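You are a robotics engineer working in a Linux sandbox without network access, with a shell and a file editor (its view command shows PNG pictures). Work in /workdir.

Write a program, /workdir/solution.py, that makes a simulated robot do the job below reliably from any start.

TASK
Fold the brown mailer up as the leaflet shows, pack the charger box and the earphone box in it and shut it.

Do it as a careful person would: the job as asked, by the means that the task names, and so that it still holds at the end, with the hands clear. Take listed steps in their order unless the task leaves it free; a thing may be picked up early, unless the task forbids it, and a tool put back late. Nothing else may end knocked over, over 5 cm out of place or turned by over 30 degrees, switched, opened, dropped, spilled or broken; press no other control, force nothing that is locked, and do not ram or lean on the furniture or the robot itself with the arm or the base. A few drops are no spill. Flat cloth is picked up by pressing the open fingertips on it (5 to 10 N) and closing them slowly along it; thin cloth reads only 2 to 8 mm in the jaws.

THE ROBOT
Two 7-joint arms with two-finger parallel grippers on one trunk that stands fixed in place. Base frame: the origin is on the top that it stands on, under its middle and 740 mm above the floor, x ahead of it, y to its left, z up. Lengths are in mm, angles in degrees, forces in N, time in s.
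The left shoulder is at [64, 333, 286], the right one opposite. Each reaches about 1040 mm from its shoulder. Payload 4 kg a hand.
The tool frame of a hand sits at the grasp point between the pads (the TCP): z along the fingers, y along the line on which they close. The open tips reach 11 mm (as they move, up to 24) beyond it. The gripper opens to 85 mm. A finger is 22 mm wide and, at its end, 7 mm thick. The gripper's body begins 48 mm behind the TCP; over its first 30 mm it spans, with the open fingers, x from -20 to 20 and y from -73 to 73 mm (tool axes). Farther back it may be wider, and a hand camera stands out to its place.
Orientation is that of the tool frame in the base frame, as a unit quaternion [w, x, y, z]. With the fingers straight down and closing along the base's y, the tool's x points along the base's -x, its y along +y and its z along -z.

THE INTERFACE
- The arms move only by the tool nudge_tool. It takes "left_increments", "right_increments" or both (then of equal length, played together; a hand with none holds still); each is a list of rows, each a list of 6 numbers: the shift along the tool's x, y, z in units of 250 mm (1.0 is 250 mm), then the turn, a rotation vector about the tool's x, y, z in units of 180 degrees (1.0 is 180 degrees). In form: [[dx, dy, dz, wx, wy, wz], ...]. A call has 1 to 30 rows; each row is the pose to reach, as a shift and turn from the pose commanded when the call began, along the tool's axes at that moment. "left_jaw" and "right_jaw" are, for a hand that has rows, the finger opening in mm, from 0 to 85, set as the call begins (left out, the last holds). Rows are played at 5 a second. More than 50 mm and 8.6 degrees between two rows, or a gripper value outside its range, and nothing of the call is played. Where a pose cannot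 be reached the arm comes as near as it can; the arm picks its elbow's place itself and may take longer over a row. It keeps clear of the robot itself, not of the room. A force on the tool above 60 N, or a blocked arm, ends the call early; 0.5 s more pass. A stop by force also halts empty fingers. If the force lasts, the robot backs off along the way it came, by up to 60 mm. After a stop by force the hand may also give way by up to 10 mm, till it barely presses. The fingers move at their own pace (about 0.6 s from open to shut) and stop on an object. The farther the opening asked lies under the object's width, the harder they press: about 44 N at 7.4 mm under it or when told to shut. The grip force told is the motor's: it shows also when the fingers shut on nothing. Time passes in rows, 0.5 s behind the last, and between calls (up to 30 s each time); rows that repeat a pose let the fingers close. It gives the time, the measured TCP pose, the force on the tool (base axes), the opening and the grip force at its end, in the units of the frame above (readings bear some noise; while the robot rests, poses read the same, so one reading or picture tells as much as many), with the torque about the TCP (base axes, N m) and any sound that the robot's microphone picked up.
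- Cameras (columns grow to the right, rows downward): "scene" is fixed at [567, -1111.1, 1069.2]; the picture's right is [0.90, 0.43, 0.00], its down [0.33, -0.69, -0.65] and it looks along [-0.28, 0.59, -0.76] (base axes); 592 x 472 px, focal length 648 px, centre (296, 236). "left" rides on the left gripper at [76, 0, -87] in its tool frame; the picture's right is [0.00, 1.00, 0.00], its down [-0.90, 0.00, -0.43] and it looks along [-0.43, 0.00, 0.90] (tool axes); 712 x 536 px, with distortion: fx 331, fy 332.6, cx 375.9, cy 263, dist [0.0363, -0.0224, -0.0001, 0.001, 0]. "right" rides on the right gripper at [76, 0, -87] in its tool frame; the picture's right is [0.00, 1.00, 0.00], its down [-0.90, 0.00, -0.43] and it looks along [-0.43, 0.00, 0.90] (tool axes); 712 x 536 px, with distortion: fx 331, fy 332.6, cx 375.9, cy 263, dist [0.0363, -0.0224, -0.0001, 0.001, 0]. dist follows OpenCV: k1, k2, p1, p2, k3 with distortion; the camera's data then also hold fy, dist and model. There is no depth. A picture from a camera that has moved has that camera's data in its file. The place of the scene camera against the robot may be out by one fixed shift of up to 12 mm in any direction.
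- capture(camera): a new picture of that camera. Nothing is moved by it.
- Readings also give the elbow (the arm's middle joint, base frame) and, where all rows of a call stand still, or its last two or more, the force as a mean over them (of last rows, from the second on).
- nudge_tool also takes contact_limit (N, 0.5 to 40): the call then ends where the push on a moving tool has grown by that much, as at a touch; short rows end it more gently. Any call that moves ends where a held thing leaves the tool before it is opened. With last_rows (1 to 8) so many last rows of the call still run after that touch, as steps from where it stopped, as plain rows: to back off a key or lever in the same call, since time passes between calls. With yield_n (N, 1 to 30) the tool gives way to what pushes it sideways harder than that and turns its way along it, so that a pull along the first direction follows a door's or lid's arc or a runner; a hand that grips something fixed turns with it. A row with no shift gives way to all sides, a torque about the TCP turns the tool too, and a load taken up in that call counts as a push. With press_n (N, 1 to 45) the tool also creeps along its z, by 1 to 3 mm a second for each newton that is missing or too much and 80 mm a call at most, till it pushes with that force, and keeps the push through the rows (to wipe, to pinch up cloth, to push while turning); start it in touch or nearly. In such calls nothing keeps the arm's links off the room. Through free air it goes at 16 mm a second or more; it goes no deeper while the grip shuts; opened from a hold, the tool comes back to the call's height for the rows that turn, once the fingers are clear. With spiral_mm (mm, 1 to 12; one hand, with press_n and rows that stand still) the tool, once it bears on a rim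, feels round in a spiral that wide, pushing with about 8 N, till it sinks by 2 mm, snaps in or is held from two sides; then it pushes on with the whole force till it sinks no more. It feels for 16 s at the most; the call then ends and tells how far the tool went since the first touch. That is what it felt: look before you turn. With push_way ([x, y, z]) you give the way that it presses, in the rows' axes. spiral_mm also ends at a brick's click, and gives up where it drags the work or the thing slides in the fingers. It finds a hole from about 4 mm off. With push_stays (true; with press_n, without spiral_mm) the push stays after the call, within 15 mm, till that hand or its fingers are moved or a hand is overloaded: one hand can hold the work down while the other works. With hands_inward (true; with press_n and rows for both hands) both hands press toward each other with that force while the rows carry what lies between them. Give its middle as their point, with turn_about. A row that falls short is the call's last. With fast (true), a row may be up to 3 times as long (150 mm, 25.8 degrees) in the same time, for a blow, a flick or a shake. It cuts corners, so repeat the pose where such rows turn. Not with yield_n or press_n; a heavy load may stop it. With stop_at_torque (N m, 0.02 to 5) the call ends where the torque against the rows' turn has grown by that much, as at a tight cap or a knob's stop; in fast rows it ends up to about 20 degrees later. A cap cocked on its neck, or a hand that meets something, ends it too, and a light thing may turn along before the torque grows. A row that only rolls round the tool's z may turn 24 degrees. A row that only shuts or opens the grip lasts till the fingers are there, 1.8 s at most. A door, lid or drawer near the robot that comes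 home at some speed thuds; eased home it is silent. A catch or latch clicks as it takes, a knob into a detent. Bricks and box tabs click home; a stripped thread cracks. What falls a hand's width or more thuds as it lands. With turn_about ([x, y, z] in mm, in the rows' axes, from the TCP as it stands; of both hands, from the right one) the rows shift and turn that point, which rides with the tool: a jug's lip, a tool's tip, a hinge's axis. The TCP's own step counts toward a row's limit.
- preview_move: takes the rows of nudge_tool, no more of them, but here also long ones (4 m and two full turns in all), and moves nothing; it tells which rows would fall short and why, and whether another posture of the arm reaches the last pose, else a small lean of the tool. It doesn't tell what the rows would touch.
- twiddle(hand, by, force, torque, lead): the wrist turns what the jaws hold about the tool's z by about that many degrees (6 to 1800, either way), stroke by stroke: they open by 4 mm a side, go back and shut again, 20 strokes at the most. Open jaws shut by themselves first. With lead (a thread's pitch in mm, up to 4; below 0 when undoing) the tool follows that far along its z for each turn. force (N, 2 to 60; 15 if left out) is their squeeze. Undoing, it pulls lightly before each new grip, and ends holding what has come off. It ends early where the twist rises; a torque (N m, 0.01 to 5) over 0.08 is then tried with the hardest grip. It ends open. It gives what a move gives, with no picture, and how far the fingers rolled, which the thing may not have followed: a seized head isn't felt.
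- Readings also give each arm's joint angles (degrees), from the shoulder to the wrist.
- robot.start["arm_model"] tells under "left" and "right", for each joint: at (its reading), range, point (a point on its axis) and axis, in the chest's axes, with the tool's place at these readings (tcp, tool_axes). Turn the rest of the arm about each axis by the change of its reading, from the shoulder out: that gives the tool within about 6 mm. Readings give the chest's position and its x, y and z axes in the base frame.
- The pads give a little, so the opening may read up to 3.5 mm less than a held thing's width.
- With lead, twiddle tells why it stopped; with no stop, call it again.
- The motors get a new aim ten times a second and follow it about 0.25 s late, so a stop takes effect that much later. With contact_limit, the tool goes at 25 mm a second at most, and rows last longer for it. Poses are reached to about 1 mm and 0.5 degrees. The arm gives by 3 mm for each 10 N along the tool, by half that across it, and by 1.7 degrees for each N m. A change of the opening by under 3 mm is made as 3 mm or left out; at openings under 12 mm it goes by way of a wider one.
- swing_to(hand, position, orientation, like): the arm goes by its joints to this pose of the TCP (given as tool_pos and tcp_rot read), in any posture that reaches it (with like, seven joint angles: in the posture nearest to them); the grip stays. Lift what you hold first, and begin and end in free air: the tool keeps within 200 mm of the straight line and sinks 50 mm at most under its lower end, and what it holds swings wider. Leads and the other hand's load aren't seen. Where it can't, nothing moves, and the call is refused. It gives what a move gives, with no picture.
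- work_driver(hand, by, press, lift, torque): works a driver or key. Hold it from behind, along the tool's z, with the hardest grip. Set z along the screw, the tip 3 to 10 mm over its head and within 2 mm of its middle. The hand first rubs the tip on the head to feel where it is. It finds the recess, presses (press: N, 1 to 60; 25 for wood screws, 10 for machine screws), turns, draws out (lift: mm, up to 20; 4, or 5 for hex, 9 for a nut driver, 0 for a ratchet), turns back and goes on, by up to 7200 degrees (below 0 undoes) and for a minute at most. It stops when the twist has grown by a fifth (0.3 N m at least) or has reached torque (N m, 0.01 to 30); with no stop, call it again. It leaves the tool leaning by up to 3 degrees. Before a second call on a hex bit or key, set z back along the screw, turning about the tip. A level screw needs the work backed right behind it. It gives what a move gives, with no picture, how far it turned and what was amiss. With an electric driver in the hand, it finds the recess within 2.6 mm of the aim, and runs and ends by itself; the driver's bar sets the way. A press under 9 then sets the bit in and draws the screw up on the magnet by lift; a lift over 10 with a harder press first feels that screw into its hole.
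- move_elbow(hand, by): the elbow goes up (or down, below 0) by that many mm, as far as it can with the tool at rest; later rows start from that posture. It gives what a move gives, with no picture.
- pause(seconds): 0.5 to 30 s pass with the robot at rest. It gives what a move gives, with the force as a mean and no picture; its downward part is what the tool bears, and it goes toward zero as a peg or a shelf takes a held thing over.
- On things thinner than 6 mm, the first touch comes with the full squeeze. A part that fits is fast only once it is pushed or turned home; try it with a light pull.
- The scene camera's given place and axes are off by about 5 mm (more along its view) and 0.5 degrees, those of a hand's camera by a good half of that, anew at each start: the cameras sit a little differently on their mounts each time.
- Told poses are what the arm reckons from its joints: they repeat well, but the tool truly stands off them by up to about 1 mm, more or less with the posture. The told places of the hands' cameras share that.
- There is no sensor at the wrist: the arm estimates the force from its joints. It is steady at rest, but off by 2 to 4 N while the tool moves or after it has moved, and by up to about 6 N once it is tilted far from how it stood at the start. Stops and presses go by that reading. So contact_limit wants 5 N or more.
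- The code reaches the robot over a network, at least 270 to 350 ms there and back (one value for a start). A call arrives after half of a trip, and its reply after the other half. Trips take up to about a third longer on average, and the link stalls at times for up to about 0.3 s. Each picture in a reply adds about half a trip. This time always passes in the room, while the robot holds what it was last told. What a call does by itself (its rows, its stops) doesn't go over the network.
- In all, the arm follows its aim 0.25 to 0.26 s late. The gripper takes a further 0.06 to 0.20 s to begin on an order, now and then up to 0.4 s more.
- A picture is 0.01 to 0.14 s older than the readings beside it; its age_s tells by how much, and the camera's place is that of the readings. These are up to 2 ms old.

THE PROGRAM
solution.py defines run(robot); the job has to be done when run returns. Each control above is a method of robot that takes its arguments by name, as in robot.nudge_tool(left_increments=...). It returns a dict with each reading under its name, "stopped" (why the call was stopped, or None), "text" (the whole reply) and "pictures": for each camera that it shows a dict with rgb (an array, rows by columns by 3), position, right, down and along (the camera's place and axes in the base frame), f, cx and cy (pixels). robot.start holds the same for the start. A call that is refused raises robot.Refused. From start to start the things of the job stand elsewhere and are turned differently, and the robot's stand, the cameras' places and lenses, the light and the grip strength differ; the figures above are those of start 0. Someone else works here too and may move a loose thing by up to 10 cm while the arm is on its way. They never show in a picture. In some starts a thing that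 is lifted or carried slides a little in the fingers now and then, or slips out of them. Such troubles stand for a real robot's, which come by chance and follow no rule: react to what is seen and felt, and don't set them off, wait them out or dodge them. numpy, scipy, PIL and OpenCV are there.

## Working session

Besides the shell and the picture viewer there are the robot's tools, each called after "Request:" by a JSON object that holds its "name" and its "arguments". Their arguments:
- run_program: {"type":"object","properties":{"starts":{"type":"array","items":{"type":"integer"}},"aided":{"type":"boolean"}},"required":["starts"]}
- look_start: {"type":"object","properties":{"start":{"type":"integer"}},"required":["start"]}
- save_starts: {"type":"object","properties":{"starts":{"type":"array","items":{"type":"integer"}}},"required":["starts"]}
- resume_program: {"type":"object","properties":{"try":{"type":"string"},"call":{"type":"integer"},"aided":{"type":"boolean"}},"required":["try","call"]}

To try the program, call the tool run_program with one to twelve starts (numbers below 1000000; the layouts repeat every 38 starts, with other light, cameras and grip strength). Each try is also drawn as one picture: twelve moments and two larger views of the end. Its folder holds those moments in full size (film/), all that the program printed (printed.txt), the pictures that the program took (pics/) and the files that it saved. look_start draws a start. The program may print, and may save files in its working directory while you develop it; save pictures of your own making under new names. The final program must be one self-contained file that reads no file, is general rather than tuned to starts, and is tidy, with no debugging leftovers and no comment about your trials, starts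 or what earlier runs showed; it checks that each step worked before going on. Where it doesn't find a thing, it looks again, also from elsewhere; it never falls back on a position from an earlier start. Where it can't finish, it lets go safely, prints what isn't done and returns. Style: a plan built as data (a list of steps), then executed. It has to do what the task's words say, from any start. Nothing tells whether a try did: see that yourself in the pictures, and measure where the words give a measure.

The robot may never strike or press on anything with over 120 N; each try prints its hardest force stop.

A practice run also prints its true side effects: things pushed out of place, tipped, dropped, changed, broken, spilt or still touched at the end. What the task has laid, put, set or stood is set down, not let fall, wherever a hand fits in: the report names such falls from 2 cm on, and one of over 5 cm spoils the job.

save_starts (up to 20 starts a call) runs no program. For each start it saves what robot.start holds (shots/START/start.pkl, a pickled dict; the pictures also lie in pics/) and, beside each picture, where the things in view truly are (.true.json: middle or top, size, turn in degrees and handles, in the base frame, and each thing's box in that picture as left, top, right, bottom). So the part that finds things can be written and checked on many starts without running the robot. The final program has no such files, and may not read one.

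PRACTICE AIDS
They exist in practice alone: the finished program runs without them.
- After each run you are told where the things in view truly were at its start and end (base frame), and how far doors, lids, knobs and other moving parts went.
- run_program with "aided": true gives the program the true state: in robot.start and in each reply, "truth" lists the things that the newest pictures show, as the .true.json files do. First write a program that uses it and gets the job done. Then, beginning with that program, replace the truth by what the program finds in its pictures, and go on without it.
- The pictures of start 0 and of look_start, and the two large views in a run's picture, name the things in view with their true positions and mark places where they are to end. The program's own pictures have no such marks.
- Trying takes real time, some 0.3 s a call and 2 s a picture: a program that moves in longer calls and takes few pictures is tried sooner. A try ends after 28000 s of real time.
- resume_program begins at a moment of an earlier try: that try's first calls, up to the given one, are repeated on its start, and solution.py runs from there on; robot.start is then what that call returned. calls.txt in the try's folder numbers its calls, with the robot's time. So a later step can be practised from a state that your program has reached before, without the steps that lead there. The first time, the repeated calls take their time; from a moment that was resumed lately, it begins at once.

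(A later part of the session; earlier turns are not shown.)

Request:
{"name": "run_program", "arguments": {"starts": [38,39,40,41,42,43,45,46,48,49,51,53], "aided": true}}

```text
start 38: the program ran to its end; ended at 16 s after 9 calls; force stops 0; side effects: none; picture: runs/041_start38/film.png
truly, at the start (base frame, mm): brown mailer middle [248.0, -243.0, 2.0], turned 62.0 degrees; charger box middle [126.0, -701.0, 10.0], turned 148.0 degrees; brown mailer inside top [245.0, -241.0, 3.0], turned 62.0 degrees; earphone box middle [153.0, 53.0, 9.0], turned -46.0 degrees; brown mailer right inner wall middle [341.0, -66.0, 2.0], turned to 0.0 degrees (shut 90.0, open 0.0); brown mailer right wall top middle [325.0, -97.0, 2.0], turned to 0.0 degrees (shut 90.0, open 0.0); brown mailer right outer wall middle [309.0, -128.0, 2.0], turned to -0.0 degrees (shut 90.0, open 0.0); brown mailer right front ear middle [381.0, -177.0, 2.0], turned to -0.0 degrees (shut 90.0, open 0.0); brown mailer right back ear middle [227.0, -96.0, 2.0], turned to 0.0 degrees (shut 90.0, open 0.0); brown mailer left front ear middle [269.0, -389.0, 2.0], turned to -0.0 degrees (shut 90.0, open 0.0); brown mailer right lid wing middle [145.0, -64.0, 2.0], turned to 0.0 degrees (shut 90.0, open 0.0); brown mailer front wall middle [326.0, -283.0, 2.0], turned to 0.0 degrees (shut 90.0, open 0.0); brown mailer back wall middle [170.0, -202.0, 2.0], turned to -0.0 degrees (shut 90.0, open 0.0); brown mailer lid middle [94.0, -162.0, 2.0], turned to -0.0 degrees (shut 90.0, open 0.0); brown mailer left outer wall middle [188.0, -358.0, 2.0], turned to -0.0 degrees (shut 90.0, open 0.0); brown mailer left wall top middle [172.0, -389.0, 2.0], turned to 0.0 degrees (shut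 90.0, open 0.0)
truly, at the end (base frame, mm): brown mailer middle [248.0, -243.0, 2.0], turned 62.0 degrees; charger box middle [126.0, -701.0, 10.0], turned 148.0 degrees; brown mailer inside top [245.0, -241.0, 3.0], turned 62.0 degrees; earphone box middle [153.0, 53.0, 9.0], turned -46.0 degrees
truly, parts that move: brown mailer right inner wall turns from 90 (shut) to 0 (open) degrees: 0 at the start, 0 to 0 on the way, 0 at the end; brown mailer right wall top turns from 90 (shut) to 0 (open) degrees: 0 at the start, 0 to 0 on the way, 0 at the end; brown mailer right outer wall turns from 90 (shut) to 0 (open) degrees: -0 at the start, -0 to -0 on the way, -0 at the end; brown mailer right front ear turns from 90 (shut) to 0 (open) degrees: -0 at the start, -0 to -0 on the way, -0 at the end; brown mailer right back ear turns from 90 (shut) to 0 (open) degrees: 0 at the start, 0 to 0 on the way, 0 at the end; brown mailer left front ear turns from 90 (shut) to 0 (open) degrees: -0 at the start, -0 to -0 on the way, -0 at the end; brown mailer right lid wing turns from 90 (shut) to 0 (open) degrees: 0 at the start, 0 to 0 on the way, 0 at the end; brown mailer front wall turns from 90 (shut) to 0 (open) degrees: 0 at the start, 0 to 0 on the way, 0 at the end

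start 39: the program ran to its end; ended at 16 s after 9 calls; force stops 0; side effects: none; picture: runs/041_start39/film.png
truly, at the start (base frame, mm): brown mailer middle [203.0, -221.0, 2.0], turned 78.0 degrees; charger box middle [240.0, -520.0, 10.0], turned 161.0 degrees; brown mailer inside top [199.0, -221.0, 3.0], turned 78.0 degrees; earphone box middle [157.0, 249.0, 9.0], turned -140.0 degrees; brown mailer right front ear middle [313.0, -122.0, 2.0], turned to -0.0 degrees (shut 90.0, open 0.0); brown mailer right inner wall middle [244.0, -27.0, 2.0], turned to 0.0 degrees (shut 90.0, open 0.0); brown mailer right wall top middle [237.0, -60.0, 2.0], turned to 0.0 degrees (shut 90.0, open 0.0); brown mailer right outer wall middle [230.0, -94.0, 2.0], turned to -0.0 degrees (shut 90.0, open 0.0); brown mailer front wall middle [289.0, -240.0, 2.0], turned to 0.0 degrees (shut 90.0, open 0.0); brown mailer left front ear middle [263.0, -357.0, 2.0], turned to -0.0 degrees (shut 90.0, open 0.0); brown mailer left inner wall middle [161.0, -416.0, 2.0], turned to 0.0 degrees (shut 90.0, open 0.0); brown mailer left wall top middle [168.0, -383.0, 2.0], turned to 0.0 degrees (shut 90.0, open 0.0); brown mailer right back ear middle [143.0, -86.0, 2.0], turned to 0.0 degrees (shut 90.0, open 0.0)
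truly, at the end (base frame, mm): brown mailer middle [203.0, -221.0, 2.0], turned 78.0 degrees; charger box middle [240.0, -520.0, 10.0], turned 161.0 degrees; brown mailer inside top [199.0, -221.0, 3.0], turned 78.0 degrees; earphone box middle [157.0, 249.0, 9.0], turned -140.0 degrees
truly, parts that move: brown mailer right front ear turns from 90 (shut) to 0 (open) degrees: -0 at the start, -0 to -0 on the way, -0 at the end; brown mailer right inner wall turns from 90 (shut) to 0 (open) degrees: 0 at the start, 0 to 0 on the way, 0 at the end; brown mailer right wall top turns from 90 (shut) to 0 (open) degrees: 0 at the start, 0 to 0 on the way, 0 at the end; brown mailer right outer wall turns from 90 (shut) to 0 (open) degrees: -0 at the start, -0 to -0 on the way, -0 at the end; brown mailer front wall turns from 90 (shut) to 0 (open) degrees: 0 at the start, 0 to 0 on the way, 0 at the end; brown mailer left front ear turns from 90 (shut) to 0 (open) degrees: -0 at the start, -0 to -0 on the way, -0 at the end; brown mailer left inner wall turns from 90 (shut) to 0 (open) degrees: 0 at the start, 0 to 0 on the way, 0 at the end; brown mailer left wall top turns from 90 (shut) to 0 (open) degrees: 0 at the start, 0 to 0 on the way, 0 at the end

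start 40: the program ran to its end; ended at 15 s after 9 calls; force stops 0; side effects: none; picture: runs/041_start40/film.png
truly, at the start (base frame, mm): brown mailer middle [239.0, 397.0, 2.0], turned -151.0 degrees; charger box middle [516.0, 734.0, 10.0], turned 68.0 degrees; brown mailer inside top [240.0, 394.0, 3.0], turned -151.0 degrees; earphone box middle [0.0, 170.0, 9.0], turned 25.0 degrees; mailer leaflet middle [406.0, 46.0, 133.0], turned -153.0 degrees; brown mailer tuck flap middle [364.0, 173.0, 2.0], turned to -0.0 degrees (shut 90.0, open 0.0); brown mailer lid middle [324.0, 245.0, 2.0], turned to -0.0 degrees (shut 90.0, open 0.0); brown mailer right lid wing middle [228.0, 191.0, 2.0], turned to 0.0 degrees (shut 90.0, open 0.0); brown mailer left wall top middle [382.0, 478.0, 2.0], turned to 0.0 degrees (shut 90.0, open 0.0); brown mailer left outer wall middle [352.0, 461.0, 2.0], turned to -0.0 degrees (shut 90.0, open 0.0); brown mailer left front ear middle [301.0, 532.0, 2.0], turned to -0.0 degrees (shut 90.0, open 0.0); brown mailer left inner wall middle [412.0, 495.0, 2.0], turned to 0.0 degrees (shut 90.0, open 0.0); brown mailer left lid wing middle [420.0, 299.0, 2.0], turned to 0.0 degrees (shut 90.0, open 0.0); brown mailer left back ear middle [386.0, 380.0, 2.0], turned to 0.0 degrees (shut 90.0, open 0.0); brown mailer front wall middle [196.0, 474.0, 2.0], turned to 0.0 degrees (shut 90.0, open 0.0); brown mailer back wall middle [282.0, 320.0, 2.0], turned to -0.0 degrees (shut 90.0, open 0.0)
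truly, at the end (base frame, mm): brown mailer middle [239.0, 397.0, 2.0], turned -151.0 degrees; charger box middle [516.0, 734.0, 10.0], turned 68.0 degrees; brown mailer inside top [240.0, 394.0, 3.0], turned -151.0 degrees; earphone box middle [0.0, 170.0, 9.0], turned 25.0 degrees; mailer leaflet middle [406.0, 46.0, 133.0], turned -153.0 degrees
truly, parts that move: brown mailer tuck flap turns from 90 (shut) to 0 (open) degrees: -0 at the start, -0 to -0 on the way, -0 at the end; brown mailer lid turns from 90 (shut) to 0 (open) degrees: -0 at the start, -0 to -0 on the way, -0 at the end; brown mailer right lid wing turns from 90 (shut) to 0 (open) degrees: 0 at the start, 0 to 0 on the way, 0 at the end; brown mailer left wall top turns from 90 (shut) to 0 (open) degrees: 0 at the start, 0 to 0 on the way, 0 at the end; brown mailer left outer wall turns from 90 (shut) to 0 (open) degrees: -0 at the start, -0 to -0 on the way, -0 at the end; brown mailer left front ear turns from 90 (shut) to 0 (open) degrees: -0 at the start, -0 to -0 on the way, -0 at the end; brown mailer left inner wall turns from 90 (shut) to 0 (open) degrees: 0 at the start, 0 to 0 on the way, 0 at the end; brown mailer left lid wing turns from 90 (shut) to 0 (open) degrees: 0 at the start, 0 to 0 on the way, 0 at the end

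start 41: the program ran to its end; ended at 10 s after 8 calls; force stops 0; side effects: none; picture: runs/041_start41/film.png
truly, at the start (base frame, mm): brown mailer middle [170.0, 25.0, 2.0], turned 84.0 degrees; charger box middle [253.0, -359.0, 10.0], turned 64.0 degrees; brown mailer inside top [166.0, 26.0, 3.0], turned 84.0 degrees; earphone box middle [179.0, 335.0, 9.0], turned -36.0 degrees; brown mailer right front ear middle [269.0, 135.0, 2.0], turned to -0.0 degrees (shut 90.0, open 0.0); brown mailer left front ear middle [243.0, -103.0, 2.0], turned to -0.0 degrees (shut 90.0, open 0.0); brown mailer right inner wall middle [191.0, 223.0, 2.0], turned to 0.0 degrees (shut 90.0, open 0.0); brown mailer front wall middle [257.0, 16.0, 2.0], turned to 0.0 degrees (shut 90.0, open 0.0); brown mailer right wall top middle [188.0, 189.0, 2.0], turned to 0.0 degrees (shut 90.0, open 0.0); brown mailer right outer wall middle [184.0, 154.0, 2.0], turned to -0.0 degrees (shut 90.0, open 0.0); brown mailer left inner wall middle [149.0, -173.0, 2.0], turned to 0.0 degrees (shut 90.0, open 0.0); brown mailer left wall top middle [152.0, -139.0, 2.0], turned to 0.0 degrees (shut 90.0, open 0.0); brown mailer left outer wall middle [156.0, -104.0, 2.0], turned to -0.0 degrees (shut 90.0, open 0.0)
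truly, at the end (base frame, mm): brown mailer middle [170.0, 25.0, 2.0], turned 84.0 degrees; charger box middle [253.0, -359.0, 10.0], turned 64.0 degrees; brown mailer inside top [166.0, 26.0, 3.0], turned 84.0 degrees; earphone box middle [179.0, 335.0, 9.0], turned -36.0 degrees
truly, parts that move: brown mailer right front ear turns from 90 (shut) to 0 (open) degrees: -0 at the start, -0 to -0 on the way, -0 at the end; brown mailer left front ear turns from 90 (shut) to 0 (open) degrees: -0 at the start, -0 to -0 on the way, -0 at the end; brown mailer right inner wall turns from 90 (shut) to 0 (open) degrees: 0 at the start, 0 to 0 on the way, 0 at the end; brown mailer front wall turns from 90 (shut) to 0 (open) degrees: 0 at the start, 0 to 0 on the way, 0 at the end; brown mailer right wall top turns from 90 (shut) to 0 (open) degrees: 0 at the start, 0 to 0 on the way, 0 at the end; brown mailer right outer wall turns from 90 (shut) to 0 (open) degrees: -0 at the start, -0 to -0 on the way, -0 at the end; brown mailer left inner wall turns from 90 (shut) to 0 (open) degrees: 0 at the start, 0 to 0 on the way, 0 at the end; brown mailer left wall top turns from 90 (shut) to 0 (open) degrees: 0 at the start, 0 to 0 on the way, 0 at the end

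start 42: the program ran to its end; ended at 16 s after 9 calls; force stops 0; side effects: none; picture: runs/041_start42/film.png
truly, at the start (base frame, mm): brown mailer middle [231.0, 289.0, 2.0], turned 59.0 degrees; charger box middle [160.0, -120.0, 10.0], turned 135.0 degrees; brown mailer inside top [228.0, 291.0, 3.0], turned 59.0 degrees; earphone box middle [89.0, 605.0, 9.0], turned -93.0 degrees; brown mailer right inner wall middle [335.0, 459.0, 2.0], turned to 0.0 degrees (shut 90.0, open 0.0); brown mailer right wall top middle [317.0, 430.0, 2.0], turned to 0.0 degrees (shut 90.0, open 0.0); brown mailer left front ear middle [243.0, 142.0, 2.0], turned to -0.0 degrees (shut 90.0, open 0.0); brown mailer right outer wall middle [299.0, 400.0, 2.0], turned to -0.0 degrees (shut 90.0, open 0.0); brown mailer right front ear middle [368.0, 347.0, 2.0], turned to -0.0 degrees (shut 90.0, open 0.0); brown mailer right back ear middle [220.0, 437.0, 2.0], turned to 0.0 degrees (shut 90.0, open 0.0); brown mailer front wall middle [306.0, 244.0, 2.0], turned to 0.0 degrees (shut 90.0, open 0.0); brown mailer left wall top middle [146.0, 148.0, 2.0], turned to 0.0 degrees (shut 90.0, open 0.0); brown mailer left outer wall middle [164.0, 178.0, 2.0], turned to -0.0 degrees (shut 90.0, open 0.0); brown mailer left inner wall middle [128.0, 119.0, 2.0], turned to 0.0 degrees (shut 90.0, open 0.0); brown mailer right lid wing middle [139.0, 474.0, 2.0], turned to 0.0 degrees (shut 90.0, open 0.0)
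truly, at the end (base frame, mm): brown mailer middle [231.0, 289.0, 2.0], turned 59.0 degrees; charger box middle [160.0, -120.0, 10.0], turned 135.0 degrees; brown mailer inside top [228.0, 291.0, 3.0], turned 59.0 degrees; earphone box middle [89.0, 605.0, 9.0], turned -93.0 degrees
truly, parts that move: brown mailer right inner wall turns from 90 (shut) to 0 (open) degrees: 0 at the start, 0 to 0 on the way, 0 at the end; brown mailer right wall top turns from 90 (shut) to 0 (open) degrees: 0 at the start, 0 to 0 on the way, 0 at the end; brown mailer left front ear turns from 90 (shut) to 0 (open) degrees: -0 at the start, -0 to -0 on the way, -0 at the end; brown mailer right outer wall turns from 90 (shut) to 0 (open) degrees: -0 at the start, -0 to -0 on the way, -0 at the end; brown mailer right front ear turns from 90 (shut) to 0 (open) degrees: -0 at the start, -0 to -0 on the way, -0 at the end; brown mailer right back ear turns from 90 (shut) to 0 (open) degrees: 0 at the start, 0 to 0 on the way, 0 at the end; brown mailer front wall turns from 90 (shut) to 0 (open) degrees: 0 at the start, 0 to 0 on the way, 0 at the end; brown mailer left wall top turns from 90 (shut) to 0 (open) degrees: 0 at the start, 0 to 0 on the way, 0 at the end

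start 43: the program ran to its end; ended at 26 s after 11 calls; force stops 0; side effects: none; picture: runs/041_start43/film.png
truly, at the start (base frame, mm): brown mailer middle [166.0, -28.0, 2.0], turned 92.0 degrees; charger box middle [210.0, -335.0, 10.0], turned -141.0 degrees; brown mailer inside top [162.0, -28.0, 3.0], turned 92.0 degrees; earphone box middle [13.0, 224.0, 9.0], turned -137.0 degrees; brown mailer right front ear middle [249.0, 95.0, 2.0], turned to -0.0 degrees (shut 90.0, open 0.0); brown mailer front wall middle [254.0, -25.0, 2.0], turned to 0.0 degrees (shut 90.0, open 0.0); brown mailer left front ear middle [257.0, -145.0, 2.0], turned to -0.0 degrees (shut 90.0, open 0.0); brown mailer right outer wall middle [162.0, 102.0, 2.0], turned to -0.0 degrees (shut 90.0, open 0.0); brown mailer right wall top middle [161.0, 137.0, 2.0], turned to 0.0 degrees (shut 90.0, open 0.0); brown mailer left inner wall middle [172.0, -227.0, 2.0], turned to 0.0 degrees (shut 90.0, open 0.0); brown mailer right inner wall middle [160.0, 171.0, 2.0], turned to 0.0 degrees (shut 90.0, open 0.0); brown mailer left wall top middle [171.0, -193.0, 2.0], turned to 0.0 degrees (shut 90.0, open 0.0); brown mailer left outer wall middle [170.0, -158.0, 2.0], turned to -0.0 degrees (shut 90.0, open 0.0)
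truly, at the end (base frame, mm): brown mailer middle [166.0, -28.0, 2.0], turned 92.0 degrees; charger box middle [210.0, -335.0, 10.0], turned -141.0 degrees; brown mailer inside top [162.0, -28.0, 3.0], turned 92.0 degrees; earphone box middle [13.0, 224.0, 9.0], turned -137.0 degrees
truly, parts that move: brown mailer right front ear turns from 90 (shut) to 0 (open) degrees: -0 at the start, -0 to -0 on the way, -0 at the end; brown mailer front wall turns from 90 (shut) to 0 (open) degrees: 0 at the start, 0 to 0 on the way, 0 at the end; brown mailer left front ear turns from 90 (shut) to 0 (open) degrees: -0 at the start, -0 to -0 on the way, -0 at the end; brown mailer right outer wall turns from 90 (shut) to 0 (open) degrees: -0 at the start, -0 to -0 on the way, -0 at the end; brown mailer right wall top turns from 90 (shut) to 0 (open) degrees: 0 at the start, 0 to 0 on the way, 0 at the end; brown mailer left inner wall turns from 90 (shut) to 0 (open) degrees: 0 at the start, 0 to 0 on the way, 0 at the end; brown mailer right inner wall turns from 90 (shut) to 0 (open) degrees: 0 at the start, 0 to 0 on the way, 0 at the end; brown mailer left wall top turns from 90 (shut) to 0 (open) degrees: 0 at the start, 0 to 0 on the way, 0 at the end

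start 45: the program ran to its end; ended at 15 s after 9 calls; force stops 0; side effects: none; picture: runs/041_start45/film.png
truly, at the start (base frame, mm): brown mailer middle [230.0, -406.0, 2.0], turned -54.0 degrees; charger box middle [96.0, -102.0, 10.0], turned 64.0 degrees; brown mailer inside top [233.0, -404.0, 3.0], turned -54.0 degrees; earphone box middle [603.0, -584.0, 9.0], turned -9.0 degrees; mailer leaflet middle [585.0, -152.0, 133.0], turned -48.0 degrees; brown mailer right back ear middle [370.0, -453.0, 2.0], turned to 0.0 degrees (shut 90.0, open 0.0); brown mailer right inner wall middle [346.0, -568.0, 2.0], turned to 0.0 degrees (shut 90.0, open 0.0); brown mailer right wall top middle [326.0, -540.0, 2.0], turned to 0.0 degrees (shut 90.0, open 0.0); brown mailer right lid wing middle [436.0, -394.0, 2.0], turned to 0.0 degrees (shut 90.0, open 0.0); brown mailer right outer wall middle [306.0, -512.0, 2.0], turned to -0.0 degrees (shut 90.0, open 0.0); brown mailer tuck flap middle [439.0, -256.0, 2.0], turned to -0.0 degrees (shut 90.0, open 0.0); brown mailer left lid wing middle [308.0, -215.0, 2.0], turned to 0.0 degrees (shut 90.0, open 0.0); brown mailer back wall middle [302.0, -355.0, 2.0], turned to -0.0 degrees (shut 90.0, open 0.0); brown mailer right front ear middle [229.0, -554.0, 2.0], turned to -0.0 degrees (shut 90.0, open 0.0); brown mailer lid middle [372.0, -304.0, 2.0], turned to -0.0 degrees (shut 90.0, open 0.0); brown mailer left back ear middle [231.0, -258.0, 2.0], turned to 0.0 degrees (shut 90.0, open 0.0)
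truly, at the end (base frame, mm): brown mailer middle [230.0, -406.0, 2.0], turned -54.0 degrees; charger box middle [96.0, -102.0, 10.0], turned 64.0 degrees; brown mailer inside top [233.0, -404.0, 3.0], turned -54.0 degrees; earphone box middle [603.0, -584.0, 9.0], turned -9.0 degrees
truly, parts that move: brown mailer right back ear turns from 90 (shut) to 0 (open) degrees: 0 at the start, 0 to 0 on the way, 0 at the end; brown mailer right inner wall turns from 90 (shut) to 0 (open) degrees: 0 at the start, 0 to 0 on the way, 0 at the end; brown mailer right wall top turns from 90 (shut) to 0 (open) degrees: 0 at the start, 0 to 0 on the way, 0 at the end; brown mailer right lid wing turns from 90 (shut) to 0 (open) degrees: 0 at the start, 0 to 0 on the way, 0 at the end; brown mailer right outer wall turns from 90 (shut) to 0 (open) degrees: -0 at the start, -0 to -0 on the way, -0 at the end; brown mailer tuck flap turns from 90 (shut) to 0 (open) degrees: -0 at the start, -0 to -0 on the way, -0 at the end; brown mailer left lid wing turns from 90 (shut) to 0 (open) degrees: 0 at the start, 0 to 0 on the way, 0 at the end; brown mailer back wall turns from 90 (shut) to 0 (open) degrees: -0 at the start, -0 to -0 on the way, -0 at the end

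start 46: the program ran to its end; ended at 15 s after 9 calls; force stops 0; side effects: none; picture: runs/041_start46/film.png
truly, at the start (base frame, mm): brown mailer middle [218.0, 257.0, 2.0], turned 77.0 degrees; charger box middle [84.0, -109.0, 10.0], turned -104.0 degrees; brown mailer inside top [214.0, 258.0, 3.0], turned 77.0 degrees; earphone box middle [78.0, 663.0, 9.0], turned -134.0 degrees; brown mailer left front ear middle [274.0, 120.0, 2.0], turned to -0.0 degrees (shut 90.0, open 0.0); brown mailer left inner wall middle [172.0, 63.0, 2.0], turned to 0.0 degrees (shut 90.0, open 0.0); brown mailer left wall top middle [180.0, 97.0, 2.0], turned to 0.0 degrees (shut 90.0, open 0.0); brown mailer left outer wall middle [188.0, 130.0, 2.0], turned to -0.0 degrees (shut 90.0, open 0.0); brown mailer front wall middle [303.0, 237.0, 2.0], turned to 0.0 degrees (shut 90.0, open 0.0); brown mailer right inner wall middle [264.0, 451.0, 2.0], turned to 0.0 degrees (shut 90.0, open 0.0); brown mailer right wall top middle [256.0, 417.0, 2.0], turned to 0.0 degrees (shut 90.0, open 0.0); brown mailer right front ear middle [330.0, 354.0, 2.0], turned to -0.0 degrees (shut 90.0, open 0.0); brown mailer left back ear middle [106.0, 160.0, 2.0], turned to 0.0 degrees (shut 90.0, open 0.0); brown mailer right outer wall middle [248.0, 383.0, 2.0], turned to -0.0 degrees (shut 90.0, open 0.0); brown mailer back wall middle [132.0, 277.0, 2.0], turned to -0.0 degrees (shut 90.0, open 0.0); brown mailer right back ear middle [161.0, 394.0, 2.0], turned to 0.0 degrees (shut 90.0, open 0.0)
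truly, at the end (base frame, mm): brown mailer middle [218.0, 257.0, 2.0], turned 77.0 degrees; charger box middle [84.0, -109.0, 10.0], turned -104.0 degrees; brown mailer inside top [214.0, 258.0, 3.0], turned 77.0 degrees; earphone box middle [78.0, 663.0, 9.0], turned -134.0 degrees
truly, parts that move: brown mailer left front ear turns from 90 (shut) to 0 (open) degrees: -0 at the start, -0 to -0 on the way, -0 at the end; brown mailer left inner wall turns from 90 (shut) to 0 (open) degrees: 0 at the start, 0 to 0 on the way, 0 at the end; brown mailer left wall top turns from 90 (shut) to 0 (open) degrees: 0 at the start, 0 to 0 on the way, 0 at the end; brown mailer left outer wall turns from 90 (shut) to 0 (open) degrees: -0 at the start, -0 to -0 on the way, -0 at the end; brown mailer front wall turns from 90 (shut) to 0 (open) degrees: 0 at the start, 0 to 0 on the way, 0 at the end; brown mailer right inner wall turns from 90 (shut) to 0 (open) degrees: 0 at the start, 0 to 0 on the way, 0 at the end; brown mailer right wall top turns from 90 (shut) to 0 (open) degrees: 0 at the start, 0 to 0 on the way, 0 at the end; brown mailer right front ear turns from 90 (shut) to 0 (open) degrees: -0 at the start, -0 to -0 on the way, -0 at the end

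start 48: the program ran to its end; ended at 15 s after 9 calls; force stops 0; side effects: none; picture: runs/041_start48/film.png
truly, at the start (base frame, mm): brown mailer middle [255.0, -416.0, 2.0], turned -65.0 degrees; brown mailer inside top [259.0, -414.0, 3.0], turned -65.0 degrees; earphone box middle [495.0, -569.0, 9.0], turned -77.0 degrees; mailer leaflet middle [565.0, -147.0, 133.0], turned -41.0 degrees; brown mailer right inner wall middle [340.0, -596.0, 2.0], turned to 0.0 degrees (shut 90.0, open 0.0); brown mailer right wall top middle [326.0, -565.0, 2.0], turned to 0.0 degrees (shut 90.0, open 0.0); brown mailer left lid wing middle [366.0, -241.0, 2.0], turned to 0.0 degrees (shut 90.0, open 0.0); brown mailer right back ear middle [385.0, -487.0, 2.0], turned to 0.0 degrees (shut 90.0, open 0.0); brown mailer right outer wall middle [311.0, -533.0, 2.0], turned to -0.0 degrees (shut 90.0, open 0.0); brown mailer right lid wing middle [460.0, -440.0, 2.0], turned to 0.0 degrees (shut 90.0, open 0.0); brown mailer left back ear middle [282.0, -270.0, 2.0], turned to 0.0 degrees (shut 90.0, open 0.0); brown mailer right front ear middle [228.0, -561.0, 2.0], turned to -0.0 degrees (shut 90.0, open 0.0); brown mailer left inner wall middle [170.0, -236.0, 2.0], turned to 0.0 degrees (shut 90.0, open 0.0); brown mailer tuck flap middle [487.0, -305.0, 2.0], turned to -0.0 degrees (shut 90.0, open 0.0); brown mailer left wall top middle [184.0, -267.0, 2.0], turned to 0.0 degrees (shut 90.0, open 0.0); brown mailer back wall middle [335.0, -378.0, 2.0], turned to -0.0 degrees (shut 90.0, open 0.0)
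truly, at the end (base frame, mm): brown mailer middle [255.0, -416.0, 2.0], turned -65.0 degrees; charger box middle [160.0, -51.0, 10.0], turned 81.0 degrees; brown mailer inside top [259.0, -414.0, 3.0], turned -65.0 degrees; earphone box middle [495.0, -569.0, 9.0], turned -77.0 degrees
truly, parts that move: brown mailer right inner wall turns from 90 (shut) to 0 (open) degrees: 0 at the start, 0 to 0 on the way, 0 at the end; brown mailer right wall top turns from 90 (shut) to 0 (open) degrees: 0 at the start, 0 to 0 on the way, 0 at the end; brown mailer left lid wing turns from 90 (shut) to 0 (open) degrees: 0 at the start, 0 to 0 on the way, 0 at the end; brown mailer right back ear turns from 90 (shut) to 0 (open) degrees: 0 at the start, 0 to 0 on the way, 0 at the end; brown mailer right outer wall turns from 90 (shut) to 0 (open) degrees: -0 at the start, -0 to -0 on the way, -0 at the end; brown mailer right lid wing turns from 90 (shut) to 0 (open) degrees: 0 at the start, 0 to 0 on the way, 0 at the end; brown mailer left back ear turns from 90 (shut) to 0 (open) degrees: 0 at the start, 0 to 0 on the way, 0 at the end; brown mailer right front ear turns from 90 (shut) to 0 (open) degrees: -0 at the start, -0 to -0 on the way, -0 at the end

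start 49: the program ran to its end; ended at 15 s after 9 calls; force stops 0; side effects: none; picture: runs/041_start49/film.png
truly, at the start (base frame, mm): brown mailer middle [257.0, -313.0, 2.0], turned 114.0 degrees; charger box middle [147.0, -620.0, 10.0], turned -44.0 degrees; brown mailer inside top [253.0, -314.0, 3.0], turned 114.0 degrees; earphone box middle [42.0, -165.0, 9.0], turned -103.0 degrees; brown mailer right front ear middle [288.0, -168.0, 2.0], turned to -0.0 degrees (shut 90.0, open 0.0); brown mailer right inner wall middle [177.0, -130.0, 2.0], turned to 0.0 degrees (shut 90.0, open 0.0); brown mailer right wall top middle [191.0, -162.0, 2.0], turned to 0.0 degrees (shut 90.0, open 0.0); brown mailer right outer wall middle [205.0, -193.0, 2.0], turned to -0.0 degrees (shut 90.0, open 0.0); brown mailer left lid wing middle [141.0, -484.0, 2.0], turned to 0.0 degrees (shut 90.0, open 0.0); brown mailer front wall middle [337.0, -277.0, 2.0], turned to 0.0 degrees (shut 90.0, open 0.0); brown mailer tuck flap middle [21.0, -416.0, 2.0], turned to -0.0 degrees (shut 90.0, open 0.0); brown mailer left back ear middle [226.0, -457.0, 2.0], turned to 0.0 degrees (shut 90.0, open 0.0); brown mailer right back ear middle [130.0, -237.0, 2.0], turned to 0.0 degrees (shut 90.0, open 0.0); brown mailer lid middle [97.0, -382.0, 2.0], turned to -0.0 degrees (shut 90.0, open 0.0)
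truly, at the end (base frame, mm): brown mailer middle [257.0, -313.0, 2.0], turned 114.0 degrees; charger box middle [147.0, -620.0, 10.0], turned -44.0 degrees; brown mailer inside top [253.0, -314.0, 3.0], turned 114.0 degrees; earphone box middle [42.0, -165.0, 9.0], turned -103.0 degrees
truly, parts that move: brown mailer right front ear turns from 90 (shut) to 0 (open) degrees: -0 at the start, -0 to -0 on the way, -0 at the end; brown mailer right inner wall turns from 90 (shut) to 0 (open) degrees: 0 at the start, 0 to 0 on the way, 0 at the end; brown mailer right wall top turns from 90 (shut) to 0 (open) degrees: 0 at the start, 0 to 0 on the way, 0 at the end; brown mailer right outer wall turns from 90 (shut) to 0 (open) degrees: -0 at the start, -0 to -0 on the way, -0 at the end; brown mailer left lid wing turns from 90 (shut) to 0 (open) degrees: 0 at the start, 0 to 0 on the way, 0 at the end; brown mailer front wall turns from 90 (shut) to 0 (open) degrees: 0 at the start, 0 to 0 on the way, 0 at the end; brown mailer tuck flap turns from 90 (shut) to 0 (open) degrees: -0 at the start, -0 to -0 on the way, -0 at the end; brown mailer left back ear turns from 90 (shut) to 0 (open) degrees: 0 at the start, 0 to 0 on the way, 0 at the end

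start 51: the program ran to its end; ended at 16 s after 9 calls; force stops 0; side effects: none; picture: runs/041_start51/film.png
truly, at the start (base frame, mm): brown mailer middle [143.0, 152.0, 2.0], turned -104.0 degrees; charger box middle [61.0, 560.0, 10.0], turned 131.0 degrees; brown mailer inside top [147.0, 151.0, 3.0], turned -104.0 degrees; earphone box middle [293.0, -124.0, 9.0], turned 126.0 degrees; brown mailer tuck flap middle [393.0, 91.0, 2.0], turned to -0.0 degrees (shut 90.0, open 0.0); brown mailer right lid wing middle [287.0, 3.0, 2.0], turned to 0.0 degrees (shut 90.0, open 0.0); brown mailer lid middle [312.0, 110.0, 2.0], turned to -0.0 degrees (shut 90.0, open 0.0); brown mailer right back ear middle [199.0, 15.0, 2.0], turned to 0.0 degrees (shut 90.0, open 0.0); brown mailer back wall middle [229.0, 131.0, 2.0], turned to -0.0 degrees (shut 90.0, open 0.0); mailer leaflet middle [547.0, 234.0, 133.0], turned -89.0 degrees; brown mailer left lid wing middle [339.0, 217.0, 2.0], turned to 0.0 degrees (shut 90.0, open 0.0); brown mailer right outer wall middle [112.0, 25.0, 2.0], turned to -0.0 degrees (shut 90.0, open 0.0); brown mailer left back ear middle [255.0, 248.0, 2.0], turned to 0.0 degrees (shut 90.0, open 0.0); brown mailer right wall top middle [104.0, -9.0, 2.0], turned to 0.0 degrees (shut 90.0, open 0.0); brown mailer right inner wall middle [96.0, -42.0, 2.0], turned to 0.0 degrees (shut 90.0, open 0.0); brown mailer left outer wall middle [174.0, 278.0, 2.0], turned to -0.0 degrees (shut 90.0, open 0.0)
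truly, at the end (base frame, mm): brown mailer middle [143.0, 152.0, 2.0], turned -104.0 degrees; charger box middle [61.0, 560.0, 10.0], turned 131.0 degrees; brown mailer inside top [147.0, 151.0, 3.0], turned -104.0 degrees; earphone box middle [293.0, -124.0, 9.0], turned 126.0 degrees
truly, parts that move: brown mailer tuck flap turns from 90 (shut) to 0 (open) degrees: -0 at the start, -0 to -0 on the way, -0 at the end; brown mailer right lid wing turns from 90 (shut) to 0 (open) degrees: 0 at the start, 0 to 0 on the way, 0 at the end; brown mailer lid turns from 90 (shut) to 0 (open) degrees: -0 at the start, -0 to -0 on the way, -0 at the end; brown mailer right back ear turns from 90 (shut) to 0 (open) degrees: 0 at the start, 0 to 0 on the way, 0 at the end; brown mailer back wall turns from 90 (shut) to 0 (open) degrees: -0 at the start, -0 to -0 on the way, -0 at the end; brown mailer left lid wing turns from 90 (shut) to 0 (open) degrees: 0 at the start, 0 to 0 on the way, 0 at the end; brown mailer right outer wall turns from 90 (shut) to 0 (open) degrees: -0 at the start, -0 to -0 on the way, -0 at the end; brown mailer left back ear turns from 90 (shut) to 0 (open) degrees: 0 at the start, 0 to 0 on the way, 0 at the end

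start 53: the program ran to its end; ended at 16 s after 9 calls; force stops 0; side effects: none; picture: runs/041_start53/film.png
truly, at the start (base frame, mm): brown mailer middle [285.0, -453.0, 2.0], turned -35.0 degrees; charger box middle [106.0, -71.0, 10.0], turned -130.0 degrees; brown mailer inside top [287.0, -450.0, 3.0], turned -35.0 degrees; earphone box middle [568.0, -608.0, 9.0], turned 161.0 degrees; mailer leaflet middle [493.0, -23.0, 133.0], turned -47.0 degrees; brown mailer tuck flap middle [432.0, -243.0, 2.0], turned to -0.0 degrees (shut 90.0, open 0.0); brown mailer left lid wing middle [295.0, -247.0, 2.0], turned to 0.0 degrees (shut 90.0, open 0.0); brown mailer right back ear middle [433.0, -451.0, 2.0], turned to 0.0 degrees (shut 90.0, open 0.0); brown mailer right outer wall middle [392.0, -528.0, 2.0], turned to -0.0 degrees (shut 90.0, open 0.0); brown mailer right wall top middle [420.0, -548.0, 2.0], turned to 0.0 degrees (shut 90.0, open 0.0); brown mailer right inner wall middle [448.0, -567.0, 2.0], turned to 0.0 degrees (shut 90.0, open 0.0); brown mailer back wall middle [336.0, -381.0, 2.0], turned to -0.0 degrees (shut 90.0, open 0.0); brown mailer right lid wing middle [476.0, -373.0, 2.0], turned to 0.0 degrees (shut 90.0, open 0.0); brown mailer right front ear middle [334.0, -593.0, 2.0], turned to -0.0 degrees (shut 90.0, open 0.0); brown mailer lid middle [385.0, -310.0, 2.0], turned to -0.0 degrees (shut 90.0, open 0.0); brown mailer front wall middle [235.0, -525.0, 2.0], turned to 0.0 degrees (shut 90.0, open 0.0)
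truly, at the end (base frame, mm): brown mailer middle [285.0, -453.0, 2.0], turned -35.0 degrees; charger box middle [106.0, -71.0, 10.0], turned -130.0 degrees; brown mailer inside top [287.0, -450.0, 3.0], turned -35.0 degrees; earphone box middle [568.0, -608.0, 9.0], turned 161.0 degrees
truly, parts that move: brown mailer tuck flap turns from 90 (shut) to 0 (open) degrees: -0 at the start, -0 to -0 on the way, -0 at the end; brown mailer left lid wing turns from 90 (shut) to 0 (open) degrees: 0 at the start, 0 to 0 on the way, 0 at the end; brown mailer right back ear turns from 90 (shut) to 0 (open) degrees: 0 at the start, 0 to 0 on the way, 0 at the end; brown mailer right outer wall turns from 90 (shut) to 0 (open) degrees: -0 at the start, -0 to -0 on the way, -0 at the end; brown mailer right wall top turns from 90 (shut) to 0 (open) degrees: 0 at the start, 0 to 0 on the way, 0 at the end; brown mailer right inner wall turns from 90 (shut) to 0 (open) degrees: 0 at the start, 0 to 0 on the way, 0 at the end; brown mailer back wall turns from 90 (shut) to 0 (open) degrees: -0 at the start, -0 to -0 on the way, -0 at the end; brown mailer right lid wing turns from 90 (shut) to 0 (open) degrees: 0 at the start, 0 to 0 on the way, 0 at the end
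```

```bash
cd /workdir && ls && wc -l src/* dev/*
```

```text
__pycache__
dev
pics
runs
shots
solution.py
src
start0
  335 src/p1_robot.py
  141 src/p2_world.py
  441 src/p3_steps.py
  316 src/p4_planner.py
  219 src/p6_job.py
   42 dev/a0.py
   62 dev/a1.py
    4 dev/a2.py
   10 dev/a3.py
   20 dev/a4.py
   17 dev/a5.py
   18 dev/e1.py
   28 dev/e2.py
   29 dev/e3.py
   31 dev/e4.py
   17 dev/e5.py
   15 dev/e6.py
   19 dev/e7.py
   25 dev/fake.py
   18 dev/lay.py
   31 dev/lay2.py
   20 dev/lg.sh
   60 dev/lib0.py
   41 dev/log.py
    2 dev/mk.sh
   15 dev/vis0.py
    4 dev/wk.sh
 1980 total
```

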